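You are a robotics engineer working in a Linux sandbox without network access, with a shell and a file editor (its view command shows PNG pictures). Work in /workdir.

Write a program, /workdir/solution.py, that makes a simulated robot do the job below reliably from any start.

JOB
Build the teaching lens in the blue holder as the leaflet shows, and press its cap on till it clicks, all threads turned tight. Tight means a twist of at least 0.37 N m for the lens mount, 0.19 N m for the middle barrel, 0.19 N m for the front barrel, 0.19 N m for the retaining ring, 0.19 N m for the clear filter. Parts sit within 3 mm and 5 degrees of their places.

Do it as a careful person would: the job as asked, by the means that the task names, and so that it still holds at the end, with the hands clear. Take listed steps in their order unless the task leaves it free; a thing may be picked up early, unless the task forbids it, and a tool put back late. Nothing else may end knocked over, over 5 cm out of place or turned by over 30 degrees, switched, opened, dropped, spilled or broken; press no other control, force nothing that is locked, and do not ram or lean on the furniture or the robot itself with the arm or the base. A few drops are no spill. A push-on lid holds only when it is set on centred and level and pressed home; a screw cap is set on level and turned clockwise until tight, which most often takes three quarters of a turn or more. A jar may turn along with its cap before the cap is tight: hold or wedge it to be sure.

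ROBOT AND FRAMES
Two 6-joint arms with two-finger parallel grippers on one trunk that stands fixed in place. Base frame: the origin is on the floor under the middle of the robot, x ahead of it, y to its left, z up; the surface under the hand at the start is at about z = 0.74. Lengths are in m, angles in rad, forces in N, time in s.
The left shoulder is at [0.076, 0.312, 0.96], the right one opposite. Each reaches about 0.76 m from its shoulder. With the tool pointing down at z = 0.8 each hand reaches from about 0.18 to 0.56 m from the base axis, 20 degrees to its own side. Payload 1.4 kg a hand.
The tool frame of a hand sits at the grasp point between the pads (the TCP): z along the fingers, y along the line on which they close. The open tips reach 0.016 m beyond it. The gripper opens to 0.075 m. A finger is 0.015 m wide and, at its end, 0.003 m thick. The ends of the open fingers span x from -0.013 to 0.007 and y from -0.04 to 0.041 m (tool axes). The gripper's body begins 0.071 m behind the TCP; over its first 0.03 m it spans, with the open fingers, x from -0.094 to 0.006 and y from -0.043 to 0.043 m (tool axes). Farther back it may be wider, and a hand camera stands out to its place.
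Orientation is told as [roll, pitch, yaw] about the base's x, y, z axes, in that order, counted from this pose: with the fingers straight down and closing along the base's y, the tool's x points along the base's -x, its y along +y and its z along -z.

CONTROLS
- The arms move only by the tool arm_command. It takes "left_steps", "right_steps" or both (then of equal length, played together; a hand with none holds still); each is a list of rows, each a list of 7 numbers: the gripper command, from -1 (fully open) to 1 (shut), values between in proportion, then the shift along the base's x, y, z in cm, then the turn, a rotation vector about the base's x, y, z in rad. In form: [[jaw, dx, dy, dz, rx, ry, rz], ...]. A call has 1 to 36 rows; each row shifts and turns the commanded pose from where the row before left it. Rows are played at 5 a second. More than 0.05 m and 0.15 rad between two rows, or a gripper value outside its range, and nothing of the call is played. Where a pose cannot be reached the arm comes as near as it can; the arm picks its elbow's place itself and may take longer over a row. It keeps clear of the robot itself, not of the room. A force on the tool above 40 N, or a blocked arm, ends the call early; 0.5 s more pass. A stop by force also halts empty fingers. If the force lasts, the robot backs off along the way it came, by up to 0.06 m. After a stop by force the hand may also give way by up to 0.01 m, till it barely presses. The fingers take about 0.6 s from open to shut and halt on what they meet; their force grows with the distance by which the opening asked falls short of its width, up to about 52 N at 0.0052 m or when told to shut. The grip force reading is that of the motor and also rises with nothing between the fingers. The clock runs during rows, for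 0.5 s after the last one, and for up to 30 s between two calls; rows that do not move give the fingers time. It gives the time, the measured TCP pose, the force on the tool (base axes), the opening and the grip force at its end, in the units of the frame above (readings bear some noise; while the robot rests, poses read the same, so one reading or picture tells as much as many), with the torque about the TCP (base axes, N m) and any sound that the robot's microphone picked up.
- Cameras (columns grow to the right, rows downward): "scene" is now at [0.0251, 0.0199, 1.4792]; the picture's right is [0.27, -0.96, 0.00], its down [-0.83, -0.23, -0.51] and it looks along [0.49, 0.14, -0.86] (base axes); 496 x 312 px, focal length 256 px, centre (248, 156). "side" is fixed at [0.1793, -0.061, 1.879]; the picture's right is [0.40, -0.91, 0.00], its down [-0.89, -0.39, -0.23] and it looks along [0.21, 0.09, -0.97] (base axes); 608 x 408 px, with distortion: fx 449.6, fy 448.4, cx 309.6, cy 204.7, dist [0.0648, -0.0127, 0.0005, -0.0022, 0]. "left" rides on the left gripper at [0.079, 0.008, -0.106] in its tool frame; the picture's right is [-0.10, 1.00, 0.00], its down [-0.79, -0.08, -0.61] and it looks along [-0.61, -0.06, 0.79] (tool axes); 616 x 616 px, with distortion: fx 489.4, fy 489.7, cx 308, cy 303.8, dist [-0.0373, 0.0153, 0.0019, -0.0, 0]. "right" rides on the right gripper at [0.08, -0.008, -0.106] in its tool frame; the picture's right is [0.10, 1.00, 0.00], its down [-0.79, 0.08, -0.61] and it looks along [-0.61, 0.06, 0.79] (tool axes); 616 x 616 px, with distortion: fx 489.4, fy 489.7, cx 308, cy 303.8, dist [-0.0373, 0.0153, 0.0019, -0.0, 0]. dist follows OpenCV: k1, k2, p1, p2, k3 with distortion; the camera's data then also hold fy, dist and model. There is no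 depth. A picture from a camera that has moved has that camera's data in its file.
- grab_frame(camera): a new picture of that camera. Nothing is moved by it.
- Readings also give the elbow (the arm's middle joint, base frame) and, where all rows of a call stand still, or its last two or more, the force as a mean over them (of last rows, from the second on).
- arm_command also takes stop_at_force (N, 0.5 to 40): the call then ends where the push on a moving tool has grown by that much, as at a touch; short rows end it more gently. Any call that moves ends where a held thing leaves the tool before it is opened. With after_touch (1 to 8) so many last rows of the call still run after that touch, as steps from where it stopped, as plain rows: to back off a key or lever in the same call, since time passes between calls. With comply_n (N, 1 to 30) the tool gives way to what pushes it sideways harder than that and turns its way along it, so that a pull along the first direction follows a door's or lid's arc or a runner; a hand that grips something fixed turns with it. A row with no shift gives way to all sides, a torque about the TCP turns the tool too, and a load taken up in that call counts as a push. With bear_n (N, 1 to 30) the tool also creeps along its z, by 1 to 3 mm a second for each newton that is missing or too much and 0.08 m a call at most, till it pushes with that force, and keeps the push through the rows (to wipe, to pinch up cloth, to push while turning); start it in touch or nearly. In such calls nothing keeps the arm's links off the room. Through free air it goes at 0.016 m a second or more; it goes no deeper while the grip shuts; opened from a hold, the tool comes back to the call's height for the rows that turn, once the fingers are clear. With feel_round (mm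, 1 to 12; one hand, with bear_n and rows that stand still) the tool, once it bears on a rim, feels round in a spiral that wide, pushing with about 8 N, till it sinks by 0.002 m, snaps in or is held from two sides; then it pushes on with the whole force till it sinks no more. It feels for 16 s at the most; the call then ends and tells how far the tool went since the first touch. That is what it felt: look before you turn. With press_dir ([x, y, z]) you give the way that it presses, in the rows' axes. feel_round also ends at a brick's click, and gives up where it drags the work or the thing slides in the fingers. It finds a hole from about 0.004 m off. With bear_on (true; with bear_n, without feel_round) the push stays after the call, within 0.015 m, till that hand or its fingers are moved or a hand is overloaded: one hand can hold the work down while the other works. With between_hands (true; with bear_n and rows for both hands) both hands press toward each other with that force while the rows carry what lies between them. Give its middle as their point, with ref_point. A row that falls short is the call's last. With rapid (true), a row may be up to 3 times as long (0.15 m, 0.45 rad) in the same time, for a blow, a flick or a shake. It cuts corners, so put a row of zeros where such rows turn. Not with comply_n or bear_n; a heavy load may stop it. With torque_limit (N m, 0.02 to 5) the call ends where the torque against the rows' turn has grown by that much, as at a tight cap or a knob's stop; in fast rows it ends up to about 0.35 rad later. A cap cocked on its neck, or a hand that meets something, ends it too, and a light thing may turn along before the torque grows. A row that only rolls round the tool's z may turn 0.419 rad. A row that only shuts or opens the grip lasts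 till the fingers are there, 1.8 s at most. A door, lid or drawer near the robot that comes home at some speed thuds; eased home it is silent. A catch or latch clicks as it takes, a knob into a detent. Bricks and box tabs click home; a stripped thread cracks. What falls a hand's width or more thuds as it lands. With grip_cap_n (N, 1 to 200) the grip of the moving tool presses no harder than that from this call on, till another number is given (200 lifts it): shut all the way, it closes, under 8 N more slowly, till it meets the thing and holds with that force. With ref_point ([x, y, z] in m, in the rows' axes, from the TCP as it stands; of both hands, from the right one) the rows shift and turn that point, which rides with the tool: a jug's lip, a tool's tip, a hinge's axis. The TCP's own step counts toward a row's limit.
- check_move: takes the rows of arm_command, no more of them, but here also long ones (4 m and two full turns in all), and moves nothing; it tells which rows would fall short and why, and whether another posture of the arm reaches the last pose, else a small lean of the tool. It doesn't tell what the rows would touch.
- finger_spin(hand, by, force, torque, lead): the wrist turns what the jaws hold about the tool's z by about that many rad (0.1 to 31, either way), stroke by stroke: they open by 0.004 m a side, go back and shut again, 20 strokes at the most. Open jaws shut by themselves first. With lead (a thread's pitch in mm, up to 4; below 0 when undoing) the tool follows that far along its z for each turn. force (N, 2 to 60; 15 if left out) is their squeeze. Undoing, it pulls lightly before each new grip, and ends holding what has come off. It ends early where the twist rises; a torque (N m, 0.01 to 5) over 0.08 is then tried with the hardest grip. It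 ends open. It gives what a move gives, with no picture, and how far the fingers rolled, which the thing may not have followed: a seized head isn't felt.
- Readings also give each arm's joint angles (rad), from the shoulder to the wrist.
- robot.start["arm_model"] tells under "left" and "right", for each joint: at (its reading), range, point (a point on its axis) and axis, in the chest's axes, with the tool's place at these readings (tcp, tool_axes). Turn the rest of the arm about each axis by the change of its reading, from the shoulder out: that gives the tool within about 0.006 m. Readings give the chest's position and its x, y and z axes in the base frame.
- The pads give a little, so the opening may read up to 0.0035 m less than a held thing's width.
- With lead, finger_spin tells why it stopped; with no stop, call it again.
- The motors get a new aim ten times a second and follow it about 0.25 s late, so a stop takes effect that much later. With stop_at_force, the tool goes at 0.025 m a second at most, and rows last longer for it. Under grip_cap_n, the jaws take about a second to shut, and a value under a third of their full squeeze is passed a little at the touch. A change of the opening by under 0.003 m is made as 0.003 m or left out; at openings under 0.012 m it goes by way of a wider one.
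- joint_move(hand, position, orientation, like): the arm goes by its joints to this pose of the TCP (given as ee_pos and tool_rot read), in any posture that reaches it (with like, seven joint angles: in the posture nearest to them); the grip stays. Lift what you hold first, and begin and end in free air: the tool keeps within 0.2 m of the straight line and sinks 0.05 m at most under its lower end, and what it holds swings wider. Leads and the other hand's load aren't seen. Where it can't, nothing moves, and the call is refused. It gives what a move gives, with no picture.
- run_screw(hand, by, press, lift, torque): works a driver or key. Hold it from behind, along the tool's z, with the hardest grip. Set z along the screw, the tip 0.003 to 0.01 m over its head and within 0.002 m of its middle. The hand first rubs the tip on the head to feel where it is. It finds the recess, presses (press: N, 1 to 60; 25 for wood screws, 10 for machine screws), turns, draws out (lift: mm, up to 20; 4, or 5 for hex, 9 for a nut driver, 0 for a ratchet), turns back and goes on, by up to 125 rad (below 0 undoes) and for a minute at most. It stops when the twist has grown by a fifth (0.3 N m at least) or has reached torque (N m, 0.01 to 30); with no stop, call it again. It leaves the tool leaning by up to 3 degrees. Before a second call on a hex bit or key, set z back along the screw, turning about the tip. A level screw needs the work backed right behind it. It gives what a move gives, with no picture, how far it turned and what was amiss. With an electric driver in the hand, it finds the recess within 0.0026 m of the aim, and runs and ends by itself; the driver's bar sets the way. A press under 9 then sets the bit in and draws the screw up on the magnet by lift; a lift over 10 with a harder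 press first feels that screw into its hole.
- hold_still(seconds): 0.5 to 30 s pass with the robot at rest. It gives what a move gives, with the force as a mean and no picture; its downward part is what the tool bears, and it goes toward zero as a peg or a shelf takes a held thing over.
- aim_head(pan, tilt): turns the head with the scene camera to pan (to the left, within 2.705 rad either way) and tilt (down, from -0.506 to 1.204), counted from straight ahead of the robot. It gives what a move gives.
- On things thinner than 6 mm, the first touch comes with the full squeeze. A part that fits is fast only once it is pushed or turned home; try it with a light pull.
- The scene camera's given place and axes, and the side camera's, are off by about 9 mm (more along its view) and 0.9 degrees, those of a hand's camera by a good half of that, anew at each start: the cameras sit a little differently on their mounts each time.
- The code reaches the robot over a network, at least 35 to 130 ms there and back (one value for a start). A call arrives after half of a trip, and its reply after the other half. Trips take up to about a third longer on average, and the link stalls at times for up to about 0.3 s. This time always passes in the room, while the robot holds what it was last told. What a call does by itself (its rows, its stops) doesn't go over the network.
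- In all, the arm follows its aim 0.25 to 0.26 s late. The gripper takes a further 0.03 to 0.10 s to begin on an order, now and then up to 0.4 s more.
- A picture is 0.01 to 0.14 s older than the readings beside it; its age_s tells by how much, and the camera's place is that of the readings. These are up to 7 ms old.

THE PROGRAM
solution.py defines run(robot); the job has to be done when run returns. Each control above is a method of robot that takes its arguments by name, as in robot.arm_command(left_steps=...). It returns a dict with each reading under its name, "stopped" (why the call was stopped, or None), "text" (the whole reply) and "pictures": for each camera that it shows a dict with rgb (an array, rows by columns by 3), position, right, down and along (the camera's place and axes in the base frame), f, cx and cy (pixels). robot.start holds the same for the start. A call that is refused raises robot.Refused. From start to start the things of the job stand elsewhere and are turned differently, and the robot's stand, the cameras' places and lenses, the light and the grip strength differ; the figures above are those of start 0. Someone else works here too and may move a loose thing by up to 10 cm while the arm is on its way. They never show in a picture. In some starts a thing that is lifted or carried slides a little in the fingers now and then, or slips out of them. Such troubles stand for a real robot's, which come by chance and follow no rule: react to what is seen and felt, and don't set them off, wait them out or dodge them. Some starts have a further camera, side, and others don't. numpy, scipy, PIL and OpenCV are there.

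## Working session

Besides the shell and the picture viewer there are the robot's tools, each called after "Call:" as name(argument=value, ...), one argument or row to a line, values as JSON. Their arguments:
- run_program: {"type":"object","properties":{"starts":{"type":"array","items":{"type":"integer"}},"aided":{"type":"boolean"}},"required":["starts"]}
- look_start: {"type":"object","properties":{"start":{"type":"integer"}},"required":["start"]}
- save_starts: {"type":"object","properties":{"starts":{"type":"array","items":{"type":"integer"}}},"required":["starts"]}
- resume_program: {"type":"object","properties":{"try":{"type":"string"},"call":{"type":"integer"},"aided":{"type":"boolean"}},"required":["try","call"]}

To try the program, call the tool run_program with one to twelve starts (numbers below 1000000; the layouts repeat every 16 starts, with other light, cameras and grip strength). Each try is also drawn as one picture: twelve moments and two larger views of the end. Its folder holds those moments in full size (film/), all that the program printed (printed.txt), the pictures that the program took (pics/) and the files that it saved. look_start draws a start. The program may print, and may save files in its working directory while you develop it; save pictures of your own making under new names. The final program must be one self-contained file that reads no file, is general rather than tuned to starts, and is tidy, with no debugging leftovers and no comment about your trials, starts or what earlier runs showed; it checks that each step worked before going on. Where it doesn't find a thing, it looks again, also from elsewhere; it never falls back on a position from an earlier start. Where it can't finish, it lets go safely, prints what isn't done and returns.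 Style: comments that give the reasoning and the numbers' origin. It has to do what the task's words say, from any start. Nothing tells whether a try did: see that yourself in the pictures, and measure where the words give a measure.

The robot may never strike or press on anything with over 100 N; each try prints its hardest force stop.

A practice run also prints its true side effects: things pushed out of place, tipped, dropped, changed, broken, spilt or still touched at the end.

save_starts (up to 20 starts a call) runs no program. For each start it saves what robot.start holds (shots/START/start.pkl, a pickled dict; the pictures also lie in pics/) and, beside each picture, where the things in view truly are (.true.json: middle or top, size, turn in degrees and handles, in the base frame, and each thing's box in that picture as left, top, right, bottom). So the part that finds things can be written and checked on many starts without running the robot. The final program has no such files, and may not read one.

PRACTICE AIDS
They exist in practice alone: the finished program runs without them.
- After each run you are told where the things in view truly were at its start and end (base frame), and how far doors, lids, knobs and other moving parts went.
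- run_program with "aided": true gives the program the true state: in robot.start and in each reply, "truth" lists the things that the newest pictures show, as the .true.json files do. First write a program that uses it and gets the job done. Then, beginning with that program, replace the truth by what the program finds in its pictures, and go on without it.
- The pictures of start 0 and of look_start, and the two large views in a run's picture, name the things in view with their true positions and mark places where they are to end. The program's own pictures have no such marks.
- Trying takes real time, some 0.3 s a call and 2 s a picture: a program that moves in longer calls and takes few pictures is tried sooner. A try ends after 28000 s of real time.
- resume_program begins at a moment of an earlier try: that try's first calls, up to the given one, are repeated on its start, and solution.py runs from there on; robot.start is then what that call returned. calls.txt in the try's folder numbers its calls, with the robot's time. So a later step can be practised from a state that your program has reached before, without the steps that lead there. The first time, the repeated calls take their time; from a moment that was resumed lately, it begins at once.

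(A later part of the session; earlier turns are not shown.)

```bash
cd /workdir; ls; wc -l src/*.py; cat build.sh; cat dev/res.py dev/main.py; cat src/a_geometry.py src/b_kit.py
```

```text
__pycache__
build.sh
dev
old
pics
runs
shots
show.py
show.sh
solution.py
src
start0
v
   148 src/a_geometry.py
   114 src/b_kit.py
   374 src/c_vision.py
   133 src/d_rig.py
   162 src/e_hand.py
    72 src/f_plan.py
   203 src/g_bench.py
   162 src/h_planner.py
   207 src/i_righter.py
   250 src/j_handler.py
   280 src/k_job.py
  2105 total
#!/bin/bash
# usage: build.sh [experiment file]
cd /workdir
cat src/[a-z]_*.py > dev/lib.py; cat dev/devtools.py >> dev/lib.py
cat dev/lib.py "$@" > solution.py
python3 -m py_compile solution.py
RESUME = None


def run(robot):
    harness(robot, Job.build, RESUME)
import math

import cv2
import numpy as np
from scipy.optimize import linear_sum_assignment
from scipy.spatial.transform import Rotation

MM = 1e-3
TABLE = 0.74
WORK_X, WORK_Y = (0.18, 0.82), (-0.62, 0.78)  # this robot's table; the next one has a kit of its own
UP = np.array([0.0, 0.0, 1.0])
SIDES = {"left": 1, "right": -1}

# ----------------------------------------------------------------------------------------------
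# Geometry and kinematics
# ----------------------------------------------------------------------------------------------

DOWN = np.diag([-1.0, 1.0, -1.0])  # the tool's axes at roll = pitch = yaw = 0


def norm(v):
    return float(np.linalg.norm(v))


def skew(v):
    return np.array([[0, -v[2], v[1]], [v[2], 0, -v[0]], [-v[1], v[0], 0]], float)


def rot(v):
    """Rotation matrix of a rotation vector."""
    return cv2.Rodrigues(np.array(v, float))[0]


def rotvec(R):
    return Rotation.from_matrix(R).as_rotvec()


def turn(angle):
    return rot(UP * angle)


def heading(yaw):
    return np.array([math.cos(yaw), math.sin(yaw), 0.0])


def aim(yaw, tilt):
    """Tool axes with level jaws and the fingers leaning by tilt from the vertical toward yaw."""
    return turn(yaw) @ rot([0, -tilt, 0]) @ DOWN


def yaw_of(R):
    return math.atan2(-R[0, 1], R[1, 1])


def between(a, b):
    """Rotation vector that takes the unit vector a to b."""
    w = np.cross(a, b)
    return w * math.atan2(norm(w), a @ b) / max(norm(w), 1e-12)


def frame_of(axis):
    """Some right-handed frame whose z is the given axis."""
    x = np.cross([0, 1.0, 0] if abs(axis[1]) < 0.9 else [1.0, 0, 0], axis)
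    x /= norm(x)
    return np.column_stack([x, np.cross(axis, x), axis])


# The figures of robot.start["arm_model"], brought to the posture with the upper arm upright and
# the tool straight down. The two arms are mirror images, 0.3 m to either side.
HOME_ANGLES = np.array([0, 0, math.pi / 2, math.pi / 2, math.pi / 2, 0])
HOME_POINTS = np.array([[0.06, 0, 0.96], [0.08, 0, 0.96], [0.08, 0, 1.224],
                        [0.325, 0, 1.284], [0.325, 0, 1.21], [0.325, 0, 1.1747]])
HOME_TCP = np.array([0.281, 0, 1.0437])
JOINT_RANGE = np.array([[-2.583, 3.019], [-1.536, 2.059], [0.035, 3.054],
                        [-1.536, 1.536], [0.035, 3.107], [-2.059, 2.059]])
# Rough link masses (joint that carries it, kg, place); only the pattern of the sag matters.
LINK_MASSES = [(1, 1.0, (0.08, 0, 1.1)), (2, 0.9, (0.2, 0, 1.27)),
               (3, 0.4, (0.34, 0, 1.24)), (5, 0.9, (0.325, 0, 1.14))]


def shoulder(side):
    return HOME_POINTS[0] + [0, 0.3 * SIDES[side], 0]


def bearing(side, p):
    """Direction in which the place p lies, seen from that arm's first joint."""
    s = shoulder(side)
    return math.atan2(p[1] - s[1], p[0] - s[0])


class Chain:
    """Forward kinematics: the tool's pose p, R and the joints' points, axes and gravity loads."""

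    def __init__(self, side, q):
        s = SIDES[side]
        self.shift = np.array([0, 0.3 * s, 0])
        axes = np.array([[0, 0, -s], [0, 1, 0], [0, 1, 0], [0, 1, 0], [s, 0, 0], [0, 0, s]], float)
        R, t = np.eye(3), np.zeros(3)
        self.points, self.axes, self.links = np.zeros((6, 3)), np.zeros((6, 3)), []
        for i in range(6):
            point = HOME_POINTS[i] + self.shift
            self.points[i], self.axes[i] = R @ point + t, R @ axes[i]
            step = rot(axes[i] * (q[i] - HOME_ANGLES[i]))
            R, t = R @ step, t + R @ (point - step @ point)
            self.links.append((R, t))
        self.p, self.R = R @ (HOME_TCP + self.shift) + t, R @ DOWN

    def jacobian(self, point):
        return np.vstack([np.cross(self.axes, point - self.points).T, self.axes.T])

    def loads(self):
        torque = np.zeros(6)
        for link, mass, place in LINK_MASSES:
            R, t = self.links[link]
            arm, axes = R @ (place + self.shift) + t - self.points, self.axes
            lever = axes[:, 1] * arm[:, 0] - axes[:, 0] * arm[:, 1]
            torque[:link + 1] += 9.81 * mass * lever[:link + 1]
        return torque


def inverse(side, p, R):
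    """Joint angles (elbow up) for a tool pose, or None. The last two axes meet in the wrist point,
    and the three middle joints are parallel, so this has a closed form."""
    s = SIDES[side]
    wrist = p + R @ np.array([-0.044, 0, -0.1663]) - shoulder(side)
    azimuth = math.atan2(wrist[1], wrist[0])
    M = turn(-azimuth) @ R @ DOWN
    pitch = math.atan2(M[0, 2], M[2, 2])
    x = math.hypot(wrist[0], wrist[1]) - 0.02 + 0.074 * math.sin(pitch)
    z = wrist[2] + 0.074 * math.cos(pitch)
    upper, fore = 0.264, math.hypot(0.245, 0.06)
    cosine = (x * x + z * z - upper ** 2 - fore ** 2) / (2 * upper * fore)
    if abs(cosine) > 1:
        return None
    bend = math.acos(cosine)
    lift = math.atan2(x, z) - math.atan2(fore * math.sin(bend), upper + fore * cosine)
    elbow = bend - math.atan2(0.245, 0.06) + math.pi / 2
    return np.array([-s * azimuth, lift, elbow, pitch - lift - elbow + math.pi,
                     math.pi / 2 - s * math.asin(np.clip(M[1, 2], -1, 1)),
                     s * math.atan2(M[1, 0], M[1, 1])])


def in_range(q, elbow=0.5):
    """The elbow is straight at 0.24 rad; near that, small tool steps need large joint steps."""
    return (q is not None and q[2] > elbow and np.all(q > JOINT_RANGE[:, 0] + 0.04)
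            and np.all(q < JOINT_RANGE[:, 1] - 0.04))


# ----------------------------------------------------------------------------------------------
# The kit
# ----------------------------------------------------------------------------------------------

class Shape:
    """A turned part, in mm above its foot. rings: solid rings (inner r, outer r, z0, z1), which
    hide what lies behind them. edges: what shows as a line in a picture, circles (r, z) and the
    outlines of cylinders (r, z0, z1)."""

    def __init__(self, rings, edges, warp=np.eye(3)):
        self.rings, self.edges, self.warp = np.array(rings, float), list(edges), warp
        self.radius, self.height = self.rings[:, 1].max() * MM, self.rings[:, 3].max() * MM

    def carrying(self, other, z):
        """This shape with another one standing on its axis at the height z."""
        z /= MM
        raised = [(e[0], *(h + z for h in e[1:])) for e in other.edges]
        return Shape(np.vstack([self.rings, other.rings + [0, 0, z, z]]), self.edges + raised)

    def squashed(self, direction, scale):
        """This shape made narrower along a direction (in the frame in which it is looked for)."""
        return Shape(self.rings, self.edges, np.eye(3) - (1 - scale) * np.outer(direction, direction))


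class Part:
    """Heights of the part's foot above the table (mm): seat, when it is home; rest, when it is set
    on but not yet turned or pressed; entry, where its bore or spigot begins to guide it. wall: the
    radius at which it is gripped. tip: how high above its foot the fingers end, so that they stay
    clear of the parts below. ends: faint edges and those of the underside, which tell which way
    round a fallen part lies."""

    def __init__(self, name, colour, shape, fit="loose", seat=0, rest=None, entry=0, wall=0, tip=0,
                 turns=0, torque=0, soft=False, ends=()):
        self.name, self.colour, self.shape = name, np.array(colour), shape
        self.whole = Shape(shape.rings, shape.edges + list(ends))
        self.fit, self.turns, self.torque, self.soft = fit, turns, torque, soft
        self.seat, self.rest, self.entry = seat * MM, (rest or seat) * MM, entry * MM
        self.wall, self.tip = wall * MM, tip * MM


# Colours of the wall, as tone() gives them, and the brightness of the middle. What shows in the
# middle of an open ring depends on the view.
BLACK, GREY, GOLD, RED = (-1.6, 0, 0), (-0.45, 0, 0), (-0.8, 0.15, 0.5), (-1.5, 0.9, 0)
DARK, CLEAR, OPEN = (-1.7,), (-0.2,), (np.nan,)

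HOLDER = Part("holder", (), Shape(
    [(-1, 43.8, 0, 13.9), (20.4, 43.8, 13.9, 19.1), (20.4, 40.9, 19.1, 22), (20.4, 28.2, 22, 24)],
    [(43.8, -1.4), (43.8, 19.1), (40.9, 22), (28.25, 23.9), (20.45, 23.9), (19.6, 13.9),
     (28.25, 22), (43.8, 3.5, 18)]))

# In the leaflet's order. The sizes are measured from close pictures of the parts.
KIT = [
    Part("lens mount", GREY + OPEN, Shape(
        [(13, 20, 0, 6), (13, 27, 6, 10), (15.2, 23, 10, 27), (15.2, 20.3, 27, 34), (13, 16, 10, 20)],
        [(15.2, 32.9), (19.35, 33.9), (22.95, 26.9), (22.95, 10), (26.95, 10), (26.95, 6), (13, 20),
         (22.95, 11, 26), (20.45, 28, 32)]),
        "thread", seat=18, rest=19, entry=24, wall=23, tip=13, turns=0.17, torque=0.37,
        ends=[(20, 0.3), (13, 0.3), (20, 6)]),
    Part("small lens cell", GOLD + DARK, Shape(
        [(12.8, 14.8, 0, 24), (-1, 14, 0, 20.8)],
        [(14.8, 23.5), (12.8, 24), (14.8, 0.3), (14.8, 1.3, 23)]),
        seat=38, entry=52, wall=14.8, tip=15, ends=[(11, 20.8), (12.3, -0.6)]),
    Part("aperture ring", BLACK + OPEN, Shape(
        [(23.3, 28, 0, 17.5)],
        [(27.85, 17.4), (23.25, 17.4), (28, 0.3), (23.25, 1), (27.85, 1.3, 16.4)]),
        seat=28, entry=45, wall=28, tip=4),
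    Part("middle barrel", GREY + OPEN, Shape(
        [(20.8, 28, 0, 8.5), (16.5, 24.3, 7.3, 17.5), (12.9, 24.3, 16.5, 29.8), (18.2, 24.3, 29.8, 33.4),
         (18.2, 22.2, 33.4, 40)],
        [(18.15, 39.3), (21.35, 40.3), (24.3, 33.4), (24.3, 8.6), (28, 8.6), (28.1, 1.1), (12.9, 29.8),
         (12.9, 16.5), (24.2, 9.6, 32.4), (22.2, 34.4, 38.3)]),
        "thread", seat=46, rest=49, entry=52, wall=24.3, tip=17, turns=3, torque=0.19,
        ends=[(21, 0.5), (20.8, 7), (16.5, 7.5)]),
    Part("iris unit", RED + OPEN, Shape(
        [(14.2, 17.9, 0, 18), (5.2, 16, 10.5, 12)],
        [(17.9, 18), (14.15, 18.2), (17.8, 0.7), (17.8, 1.4, 17.2)]),
        seat=76, entry=86, wall=17.8, tip=11, ends=[(5, 11.25), (13.2, 17), (13.8, -0.3)]),
    Part("flat lens cell", GREY + DARK, Shape(
        [(15.3, 17.7, 3, 15), (-1, 16.5, 3, 12), (-1, 12.9, 0, 4)],
        [(17.15, 15.2), (15.25, 15.2), (17.85, 3.1), (17.85, 3.3, 14.2)]),
        seat=91, entry=94, wall=17.8, tip=4.5, ends=[(12.9, 0.8), (10.8, 0.15), (13, 2.9)]),
    Part("focus ring", BLACK + OPEN, Shape(
        [(24.9, 28.3, 0, 24)],
        [(28.4, 24.1), (24.9, 24.1), (27.9, 0.1), (25.1, 0.6), (28.9, 6, 23)]),
        seat=55, entry=81, wall=28.9, tip=8, soft=True),
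    Part("front barrel", GREY + OPEN, Shape(
        [(23, 28.8, 0, 8), (18.6, 28.8, 7, 28), (15.9, 28.8, 27, 32), (21.3, 28.8, 32, 38), (21.3, 25.9, 38, 43.8)],
        [(21.3, 42.8), (24.95, 43.8), (28.85, 37.9), (28.85, 0.1), (15.9, 31.9), (15.9, 27), (25.95, 38.1),
         (21.3, 31.9), (28.85, 1.1, 36)]),
        "thread", seat=80, rest=83, entry=99, wall=28.8, tip=20, turns=3, torque=0.19,
        ends=[(22.75, 0.75), (22.8, 6.1), (18.65, 7.1)]),
    Part("large lens cell", GOLD + DARK, Shape(
        [(18.8, 20.8, 0, 20), (-1, 20, 0, 16.3)],
        [(20.8, 19.5), (18.85, 19.9), (20.8, 0.3), (20.8, 1.1, 19)]),
        seat=112, entry=124, wall=20.8, tip=12.5, ends=[(17, 16.3), (18.25, -0.5)]),
    Part("retaining ring", BLACK + OPEN, Shape(
        [(26.5, 28.8, 0, 22), (18.9, 26.5, 9, 17)],
        [(28.75, 21.9), (26.5, 21.9), (28.75, 0), (18.85, 16.9), (19.35, 9), (28.85, 15.9), (28.85, 14.1),
         (28.75, 1, 21)]),
        "thread", seat=118, rest=121, entry=125, wall=28.8, tip=6, turns=3, torque=0.19,
        ends=[(26.5, 0.5)]),
    Part("clear filter", GREY + CLEAR, Shape(
        [(24.9, 27.7, 2.5, 10), (23.1, 26, 0, 3.9)],
        [(27.6, 10.4), (24.85, 9.9), (27.45, 2.2), (23.1, 3.9), (27.8, 3.5, 9.4)]),
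        "thread", seat=138, rest=139, entry=141, wall=27.8, tip=4.5, turns=2, torque=0.19,
        ends=[(25.8, 0.1), (23.8, -0.2)]),
    Part("front cap", BLACK + DARK, Shape(
        [(-1, 28.2, 3.5, 11.5), (-1, 24.5, 0, 3.5)],
        [(28, 11), (28.15, 3.1), (28.45, 4.1, 10)]),
        "snap", seat=145, rest=147, entry=148, wall=28.4, tip=4.5, ends=[(24.5, 0.2), (24.5, 3.2)]),
]
THINGS = [HOLDER] + KIT
```

```bash
cd /workdir; cat src/c_vision.py
```

```text
# ----------------------------------------------------------------------------------------------
# Finding a known shape in a picture
# ----------------------------------------------------------------------------------------------

class View:
    """One picture with its lens. Points are in the camera's frame (right, down, along)."""

    def __init__(self, picture):
        self.rgb = picture["rgb"]
        self.rows, self.columns = self.rgb.shape[:2]
        self.f = np.array([picture["f"], picture.get("fy", picture["f"])], float)
        self.centre = np.array([picture["cx"], picture["cy"]], float)
        self.dist = np.array(picture.get("dist", np.zeros(5)), float)
        u, _, v = np.linalg.svd(np.column_stack([picture["right"], picture["down"], picture["along"]]))
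        self.given = np.array(picture["position"], float), u @ v
        self.smooth = cv2.GaussianBlur(self.rgb.astype(np.float32), (0, 0), 0.6)
        self.blocked = np.zeros((self.rows, self.columns), np.uint8)
        # Edge direction as a doubled-angle vector of length 0..1, so that faint and strong edges of
        # either polarity count alike. The square root evens out the grain; 0.07 is its slope.
        root = cv2.GaussianBlur(np.sqrt(self.smooth + 4), (0, 0), 0.8)
        gx, gy = cv2.Sobel(root, cv2.CV_32F, 1, 0) / 8, cv2.Sobel(root, cv2.CV_32F, 0, 1) / 8
        xx, xy, yy = (gx * gx).mean(2), (gx * gy).mean(2), (gy * gy).mean(2)
        self.directions = np.dstack([xx - yy, 2 * xy]) / (xx + yy + 0.07 ** 2)[..., None]

    def project(self, X):
        x, y = X[..., 0] / X[..., 2], X[..., 1] / X[..., 2]
        k1, k2, p1, p2, k3 = self.dist
        r = np.minimum(x * x + y * y, 2.0)
        gain = 1 + r * (k1 + r * (k2 + r * k3))
        return np.stack([x * gain + 2 * p1 * x * y + p2 * (r + 2 * x * x),
                         y * gain + 2 * p2 * x * y + p1 * (r + 2 * y * y)], -1) * self.f + self.centre

    def rays(self, pixels):
        K = np.array([[self.f[0], 0, self.centre[0]], [0, self.f[1], self.centre[1]], [0, 0, 1]])
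        flat = cv2.undistortPoints(np.array(pixels, float).reshape(-1, 1, 2), K, self.dist).reshape(-1, 2)
        return np.column_stack([flat, np.ones(len(flat))])

    def trace(self, X, tangents):
        """Pixels and unit normals of edge points, and which of them the picture shows."""
        pixels = self.project(X)
        t = self.project(X + 1e-4 * tangents) - pixels
        normals = np.column_stack([t[:, 1], -t[:, 0]]) / (np.linalg.norm(t, axis=1)[:, None] + 1e-12)
        return pixels, normals, self.shows(pixels) & (X[:, 2] > 0.02)

    def shows(self, pixels):
        ok = np.all((pixels > 4) & (pixels < [self.columns - 5, self.rows - 5]), axis=1)
        column, row = pixels[ok].round().astype(int).T
        ok[ok] = self.blocked[row, column] == 0
        return ok

    def block(self, X, grow):
        """Marks the convex hull of these points, and grow pixels around it, as hidden."""
        X = X[X[:, 2] > 0.01]
        if len(X) > 2:
            hull = cv2.convexHull(self.project(X).clip(-5000, 5000).round().astype(np.int32))
            cv2.fillConvexPoly(self.blocked, hull, 1)
            cv2.polylines(self.blocked, [hull], True, 1, 2 * grow + 1)

    def best_shift(self, pixels, normals, reach):
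        """The shift, within reach pixels, at which the edge directions agree best, and its score."""
        field = cv2.copyMakeBorder(self.directions, reach, reach, reach, reach, cv2.BORDER_CONSTANT)
        size = 2 * reach + 1
        score = np.zeros((size, size), np.float32)
        for (column, row), (nx, ny) in zip(pixels.round().astype(int), normals):
            window = field[row:row + size, column:column + size]
            score += (nx * nx - ny * ny) * window[..., 0] + 2 * nx * ny * window[..., 1]
        row, column = np.unravel_index(score.argmax(), score.shape)
        return score[row, column] / len(pixels), np.array([column - reach, row - reach], float)

    def nearest_edges(self, pixels, normals, reach):
        """For each point, the way along its normal to the nearest edge and that edge's clarity 0..1."""
        steps = np.arange(-reach - 1, reach + 1.01, 0.5)
        line = pixels[:, None] + normals[:, None] * steps[None, :, None]
        along = np.column_stack([-normals[:, 1], normals[:, 0]])[:, None]
        profile = sum(cv2.remap(self.smooth, (line + along * k).astype(np.float32), None, cv2.INTER_CUBIC,
                                borderMode=cv2.BORDER_REPLICATE) for k in (-1.2, 0, 1.2)) / 3
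        slope = np.sqrt(((profile[:, 2:] - profile[:, :-2]) ** 2).mean(2))
        contrast = slope[:, 1:-1] ** 2 / (4 * (profile[:, 2:-2].mean(2).clip(0) + 4))
        peak = (slope[:, 1:-1] >= slope[:, :-2]) & (slope[:, 1:-1] > slope[:, 2:])
        clarity = peak * contrast / (contrast + 0.15 ** 2)
        steps = steps[2:-2]
        j = (clarity * np.exp(-0.5 * (steps / (0.6 * reach)) ** 2)).argmax(1)
        i = np.arange(len(j))
        a, b, c = slope[i, j], slope[i, j + 1], slope[i, j + 2]
        return steps[j] + 0.5 * np.clip(0.5 * (a - c) / np.minimum(a - 2 * b + c, -1e-6), -0.5, 0.5), clarity[i, j]

    def pixels_per_metre(self, X, normals):
        """How far an edge moves along its normal as its point X moves."""
        g = normals * self.f / X[:, 2:]
        return np.column_stack([g, -(g * X[:, :2]).sum(1) / X[:, 2]])


def hidden_by(rings, X, eye):
    """Which points X a shape's rings hide from the eye (all in the shape's frame). The rings are
    shrunk by half a millimetre, or they would hide their own chamfered edges."""
    d = eye - X
    dz = np.where(abs(d[:, 2]) < 1e-9, 1e-9, d[:, 2])
    a, b, c = (d[:, :2] ** 2).sum(1) + 1e-12, (d[:, :2] * X[:, :2]).sum(1), (X[:, :2] ** 2).sum(1)
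    hidden = np.zeros(len(X), bool)
    for inner, outer, z0, z1 in (rings + [0.5, -0.5, 0.5, -0.5]) * MM:
        ta, tb = (z0 - X[:, 2]) / dz, (z1 - X[:, 2]) / dz
        t0, t1 = np.maximum(np.minimum(ta, tb), 0), np.minimum(np.maximum(ta, tb), 1)
        near, first, last = ((a * t + 2 * b) * t + c for t in (np.clip(-b / a, t0, t1), t0, t1))
        hidden |= (t1 > t0) & (near < outer ** 2) & (np.maximum(first, last) > max(inner, 0) ** 2)
    return hidden


def edge_points(shape, view, foot, axis, gap=3.0):
    """Points about gap pixels apart on the edges that face the camera, with pixels and normals, the
    edges' numbers, and the share of such points that is in the picture and not blocked."""
    F = shape.warp @ frame_of(axis)
    eye = -np.linalg.solve(F, foot)
    density = view.f[0] / norm(foot + axis * shape.height / 2) / gap
    azimuth, distance = math.atan2(eye[1], eye[0]), math.hypot(eye[0], eye[1])
    rows = []
    for number, edge in enumerate(shape.edges):
        r, z = edge[0] * MM, edge[1] * MM
        if len(edge) == 2:
            n = max(12, int(2 * math.pi * r * density))
            t = azimuth + (np.arange(n) + 0.5) * 2 * math.pi / n
            rows.append(np.column_stack([r * np.cos(t), r * np.sin(t), np.full(n, z),
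                                         -np.sin(t), np.cos(t), np.zeros(n), np.full(n, number)]))
        elif distance > 1.3 * r:
            length = edge[2] * MM - z
            n = max(1, int(length * density * distance / norm(eye)))
            for t in azimuth + np.array([-1, 1]) * math.acos(r / distance):
                rows.append([[r * math.cos(t), r * math.sin(t), z + length * (k + 0.5) / n, 0, 0, 1, number]
                             for k in range(n)])
    rows = np.vstack(rows)
    rows = rows[~hidden_by(shape.rings, rows[:, :3], eye)]
    X = rows[:, :3] @ F.T + foot
    pixels, normals, ok = view.trace(X, rows[:, 3:6] @ F.T)
    return X[ok], pixels[ok], normals[ok], rows[ok, 6].astype(int), ok.mean() if len(ok) else 0.0


class Fit:
    """A shape's pose in the camera's frame. information: the inverse covariance of the foot's place
    and of the axis's lean (about the x and y of frame_of). score: 0..1, how much of the edge was
    found. share: how much of it is in view. evidence: grows with the length of edge found beyond the
    0.35 that a wrong shape gets by chance, so a plain shape does not win over a richer one."""

    def __init__(self, foot, axis, information, matches, share):
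        self.foot, self.axis, self.information, self.share = foot, axis, information, share
        self.score, self.evidence = float(matches.mean()), float((matches - 0.35).sum())


def refine(shape, view, foot, axis, lean=0.03):
    """Draws a pose that is a few pixels off onto the edges (robust Gauss-Newton)."""
    first_foot, first_axis = foot, axis
    prior = np.array([1 / 0.01 ** 2] * 3 + [1 / lean ** 2] * 2)
    for reach in (5, 4, 3, 3, 2, 2, 2):
        X, pixels, normals, _, share = edge_points(shape, view, foot, axis)
        if len(X) < 15:
            return None
        way, clarity = view.nearest_edges(pixels, normals, reach)
        g, F = view.pixels_per_metre(X, normals), frame_of(axis)[:, :2]
        J = np.column_stack([g, np.cross(X - foot, g) @ F])
        back, step = np.r_[first_foot - foot, F.T @ np.cross(axis, first_axis)], np.zeros(5)
        for _ in range(4):
            weight = 0.5 * clarity / (1 + ((way - J @ step) / (0.3 * reach)) ** 2) ** 2
            information = (J.T * weight) @ J
            step = np.linalg.solve(information + np.diag(prior), J.T @ (weight * way) + prior * back)
        foot, axis = foot + step[:3], rot(F @ step[3:]) @ axis
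    return Fit(foot, axis, information, clarity * np.exp(-0.5 * ((way - J @ step) / 0.7) ** 2), share)


def find(shape, view, foot, axis, reach, depth, lean=0.03):
    """Looks for a shape within reach pixels and a share depth of its distance from a guessed pose."""
    guesses, middle = [], foot + axis * shape.height / 2
    # One step in distance moves the outline by about a pixel and a half.
    count = int(min(4, depth * shape.radius * view.f[0] / norm(middle) / 1.5 + 0.5))
    for scale in 1 + depth * np.arange(-count, count + 1) / max(count, 1):
        X, pixels, normals, _, _ = edge_points(shape, view, middle * scale - middle + foot, axis, 5)
        if len(X) >= 10:
            score, shift = view.best_shift(pixels, normals, reach)
            ray = view.rays(view.project(middle) + shift)[0]
            swing = rot(between(middle / norm(middle), ray / norm(ray)))
            guesses.append((score, swing @ (middle * scale - middle + foot), swing @ axis))
    guesses.sort(key=lambda guess: -guess[0])
    fits = [refine(shape, view, foot, axis, lean) for _, foot, axis in guesses[:3]]
    return max(filter(None, fits), key=lambda fit: fit.score, default=None)


def hull_points(shape, foot, axis):
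    t = np.linspace(0, 2 * math.pi, 24, endpoint=False)
    circles = [np.column_stack([r * np.cos(t), r * np.sin(t), np.full(24, z)])
               for _, r, z0, z1 in shape.rings * MM for z in (z0, z1)]
    return np.vstack(circles) @ frame_of(axis).T + foot


def tone(shape, view, foot, axis):
    """The colour just inside a shape's outline against that of the table just outside, which
    cancels light and colour cast: log ratios of green, of red to green, of green to blue, and of
    green in the middle of the top. The table is the brighter half of what lies around."""
    corners = cv2.convexHull(view.project(hull_points(shape, foot, axis)).astype(np.float32))[:, 0]
    outline = np.vstack([corners + (np.roll(corners, 1, 0) - corners) * t for t in (0, 0.33, 0.67)])
    centre, top = corners.mean(0), view.project(foot + axis * shape.height)
    middle = top + np.vstack([(outline - centre) * scale for scale in (0.15, 0.3)])
    samples = []
    for pixels in (centre + (outline - centre) * 0.93, centre + (outline - centre) * 1.25, middle):
        columns, rows = pixels[view.shows(pixels)].round().astype(int).T
        if len(rows) < 5:
            return np.full(4, 9.0)
        samples.append(view.smooth[rows, columns] + 8)
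    wall, around, middle = samples
    table = np.median(around[around[:, 1] >= np.median(around[:, 1])], 0)
    red, green, blue = np.log(np.median(wall, 0) / table)
    return np.array([green, red - green, green - blue, math.log(np.median(middle[:, 1]) / table[1])])


def has_colour(part, view, foot, axis, fallen=False):
    """Metal and glass mirror their surroundings, so brightness counts for less than hue. From straight
    above, a bare rim mirrors the lamp and outshines the table."""
    colour = np.minimum(tone(part.shape, view, foot, axis), [-0.2, 9, 9, 9])
    return norm(np.nan_to_num(colour - part.colour) * [1, 1.8, 2.2, 0 if fallen else 0.6]) < 0.85


def in_work_area(place):
    return WORK_X[0] < place[0] < WORK_X[1] and WORK_Y[0] < place[1] < WORK_Y[1]


def middle_height(shape, axis):
    """How high above the table the middle of a shape lies that rests with this axis."""
    radii, heights = shape.rings[:, 1:2] * MM, shape.rings[:, 2:] * MM - shape.height / 2
    return float(np.max(radii * norm(axis[:2]) - heights * axis[2]))


def resting(shape, place, axis):
    """The foot of a shape that rests on the table with its middle over this place."""
    return np.r_[place[:2], TABLE + middle_height(shape, axis)] - axis * shape.height / 2


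def resting_axes(shape, yaw=0.0):
    """The ways a shape can rest: upright, upside down, and on its side in steps of 15 degrees. A flange
    makes it slope, by the angle that brings its middle lowest."""
    slopes = [rot([0, slope, 0]) @ heading(0) for slope in np.arange(0, 0.27, 0.02)]
    side = min(slopes, key=lambda axis: middle_height(shape, axis))
    return [UP, -UP] + [turn(yaw + k * math.pi / 12) @ side for k in range(24)]


def leeway(axis):
    """By how much the true axis may differ from one of the resting axes."""
    return 0.03 if abs(axis[2]) > 0.7 else 0.15


def on_table(view, camera, pixel, shape, axis):
    """The foot (camera frame) of a resting shape whose middle shows at the pixel; None if that lies
    outside the work area or too far off to tell parts apart."""
    eye, axes = camera
    ray = axes @ view.rays(pixel)[0]
    if ray[2] > -0.1:
        return None
    foot = ray * (TABLE + middle_height(shape, axis) - eye[2]) / ray[2] - axis * shape.height / 2
    return foot @ axes if norm(foot) < 0.45 and in_work_area(eye + foot) else None


def identify(parts, view, camera, pixel, fallen):
    """Which of these parts stands (or has fallen) within about 3 cm of a pixel: (part, fit) or None."""
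    found = []
    for part in parts:
        shape = part.whole if fallen else part.shape
        for attitude in resting_axes(shape)[1:] if fallen else [UP]:
            foot, axis = on_table(view, camera, pixel, shape, attitude), attitude @ camera[1]
            if foot is None:
                continue
            X, pixels, normals, _, _ = edge_points(shape, view, foot, axis, 6)
            if len(X) < 10:
                continue
            score, shift = view.best_shift(pixels, normals, int(0.036 * view.f[0] / norm(foot)))
            foot = on_table(view, camera, pixel + shift, shape, attitude)
            if score > 0.25 and foot is not None and has_colour(part, view, foot, axis, fallen):
                fit = find(shape, view, foot, axis, 6, 0.0, leeway(attitude))
                if fit is not None and fit.score > 0.42 and has_colour(part, view, fit.foot, fit.axis, fallen):
                    found.append((part, fit))
    return max(found, key=lambda pair: pair[1].evidence, default=None)


def sightings(parts, view, camera, fallen=False):
    """Tries these parts wherever the unblocked part of a picture is rich in edges. Yields (part, fit)
    for each that shows nearly whole, or half of which fits beyond doubt."""
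    parts, tried = list(parts), np.zeros_like(view.blocked)
    edges = np.linalg.norm(view.directions, axis=2)
    while parts:
        busy = cv2.GaussianBlur(cv2.resize(edges * (view.blocked == 0), None, fx=0.25, fy=0.25,
                                           interpolation=cv2.INTER_AREA), (0, 0), 3) * (tried[::4, ::4] == 0)
        _, peak, _, (column, row) = cv2.minMaxLoc(busy)
        if peak < 0.22:
            return
        pixel = np.array([4 * column + 2, 4 * row + 2])
        found = identify(parts, view, camera, pixel, fallen)
        if found is None:
            cv2.circle(tried, tuple(pixel.tolist()), 30, 1, -1)
            continue
        part, fit = found
        view.block(hull_points(part.shape, fit.foot, fit.axis), 4)
        if fit.share > (0.5 if fit.score > 0.7 else 0.85):
            if not fallen:
                parts.remove(part)
            yield found


# The hand cameras' nominal mounts in the tool frame, and a finger's outline (mm; y from its pad) as
# those cameras show it.
MOUNT = {side: (np.array([0.0796, 0.0078 * s, -0.1063]), Rotation.from_matrix(
    np.array([[-0.0976 * s, 0.9952, 0], [-0.7868, -0.077 * s, -0.6124], [-0.6095, -0.06 * s, 0.7906]]).T
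).as_matrix()) for side, s in SIDES.items()}
FINGER = np.array([[7.55, 19.97, -47.0], [6.73, 6.86, -13.48], [6.03, 2.42, 14.89],
                   [4.76, 0, 15.16], [-7.93, 0, 14.57], [-34.57, 0, -24.0]]) * MM
FINGER_EDGES = [(0, 1, 14), (1, 2, 8), (2, 3, 2), (3, 4, 5), (4, 5, 22)]  # corners, points on the edge
FINGER_HULLS = [np.array(hull) * MM for hull in (
    [(6, 2.5, 15), (5, 0, 15.2), (-8, 0, 14.6), (-8, 2.5, 14.6), (6.7, 7, -13.5), (6.7, 0, -13.5), (-27.5, 0, -13.5)],
    [(6.7, 7, -13.5), (6.7, 0, -13.5), (-27.5, 0, -13.5), (8, 26, -60), (8, 0, -60), (-60, 0, -60)])]
WIDE_OPEN = 0.075
MOUNT_SPREAD = np.array([0.005] * 3 + [0.006] * 3)  # m, rad: "a good half" of 9 mm and 0.9 degrees


def mount_with(side, error):
    place, axes = MOUNT[side]
    return place + error[:3], rot(error[3:]) @ axes


def measure_mount(side, views):
    """The camera's true place on its gripper, from the outline of the open fingers. Returns the
    mount's error and its covariance."""
    points, tangents = [], []
    for mirror in ([1, 1, 1], [1, -1, 1]):
        for a, b, n in FINGER_EDGES:
            t = np.linspace(0.1, 0.9, n)[:, None]
            points.append((FINGER[a] * (1 - t) + FINGER[b] * t + [0, WIDE_OPEN / 2, 0]) * mirror)
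            tangents.append(np.tile((FINGER[b] - FINGER[a]) / norm(FINGER[b] - FINGER[a]) * mirror, (n, 1)))
    points, tangents = np.vstack(points), np.vstack(tangents)

    def outline(view, error):
        place, axes = mount_with(side, error)
        X = (points - place) @ axes
        pixels, normals, ok = view.trace(X, tangents @ axes)
        g = view.pixels_per_metre(X, normals) @ axes.T
        return pixels[ok], normals[ok], -np.column_stack([g, np.cross(points - place, g)])[ok]

    axes, guesses = MOUNT[side][1], []
    for view in views:
        view.blocked[:] = 0
        for depth in np.arange(-0.02, 0.021, 0.005):
            error = np.r_[axes[:, 2] * depth, 0, 0, 0]
            score, shift = view.best_shift(*outline(view, error)[:2], 60)
            error[:3] -= axes[:, :2] @ (shift / view.f) * 0.135  # the fingers' distance
            guesses.append((score, error))
    error = max(guesses, key=lambda guess: guess[0])[1]
    for reach in (8, 6, 4, 3, 2, 2, 2):
        found = []
        for view in views:
            pixels, normals, J = outline(view, error)
            found.append((J, *view.nearest_edges(pixels, normals, reach)))
        J, way, clarity = (np.concatenate(column) for column in zip(*found))
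        step = np.zeros(6)
        for _ in range(4):
            weight = clarity / (1 + ((way - J @ step) / (0.4 * reach)) ** 2) ** 2 / len(views)
            information = (J.T * weight) @ J
            step = np.linalg.solve(information + np.diag(MOUNT_SPREAD ** -2),
                                   J.T @ (weight * way) - error / MOUNT_SPREAD ** 2)
        error = error + step
    # Neighbouring edge points share their errors, so only a fifth of the information is counted.
    return error, np.linalg.inv(0.2 * information + np.diag(MOUNT_SPREAD ** -2))


def block_gripper(view, mount, opening):
    place, axes = mount
    for mirror in ([1, 1, 1], [1, -1, 1]):
        for hull in FINGER_HULLS:
            view.block(((hull + [0, opening / 2, 0]) * mirror - place) @ axes, 5)
    rail = np.array([[x, y, z] for y in (-0.08, 0.08) for x, z in ((0.008, -0.054), (0.008, -0.13))])
    view.block((rail - place) @ axes, 5)
```

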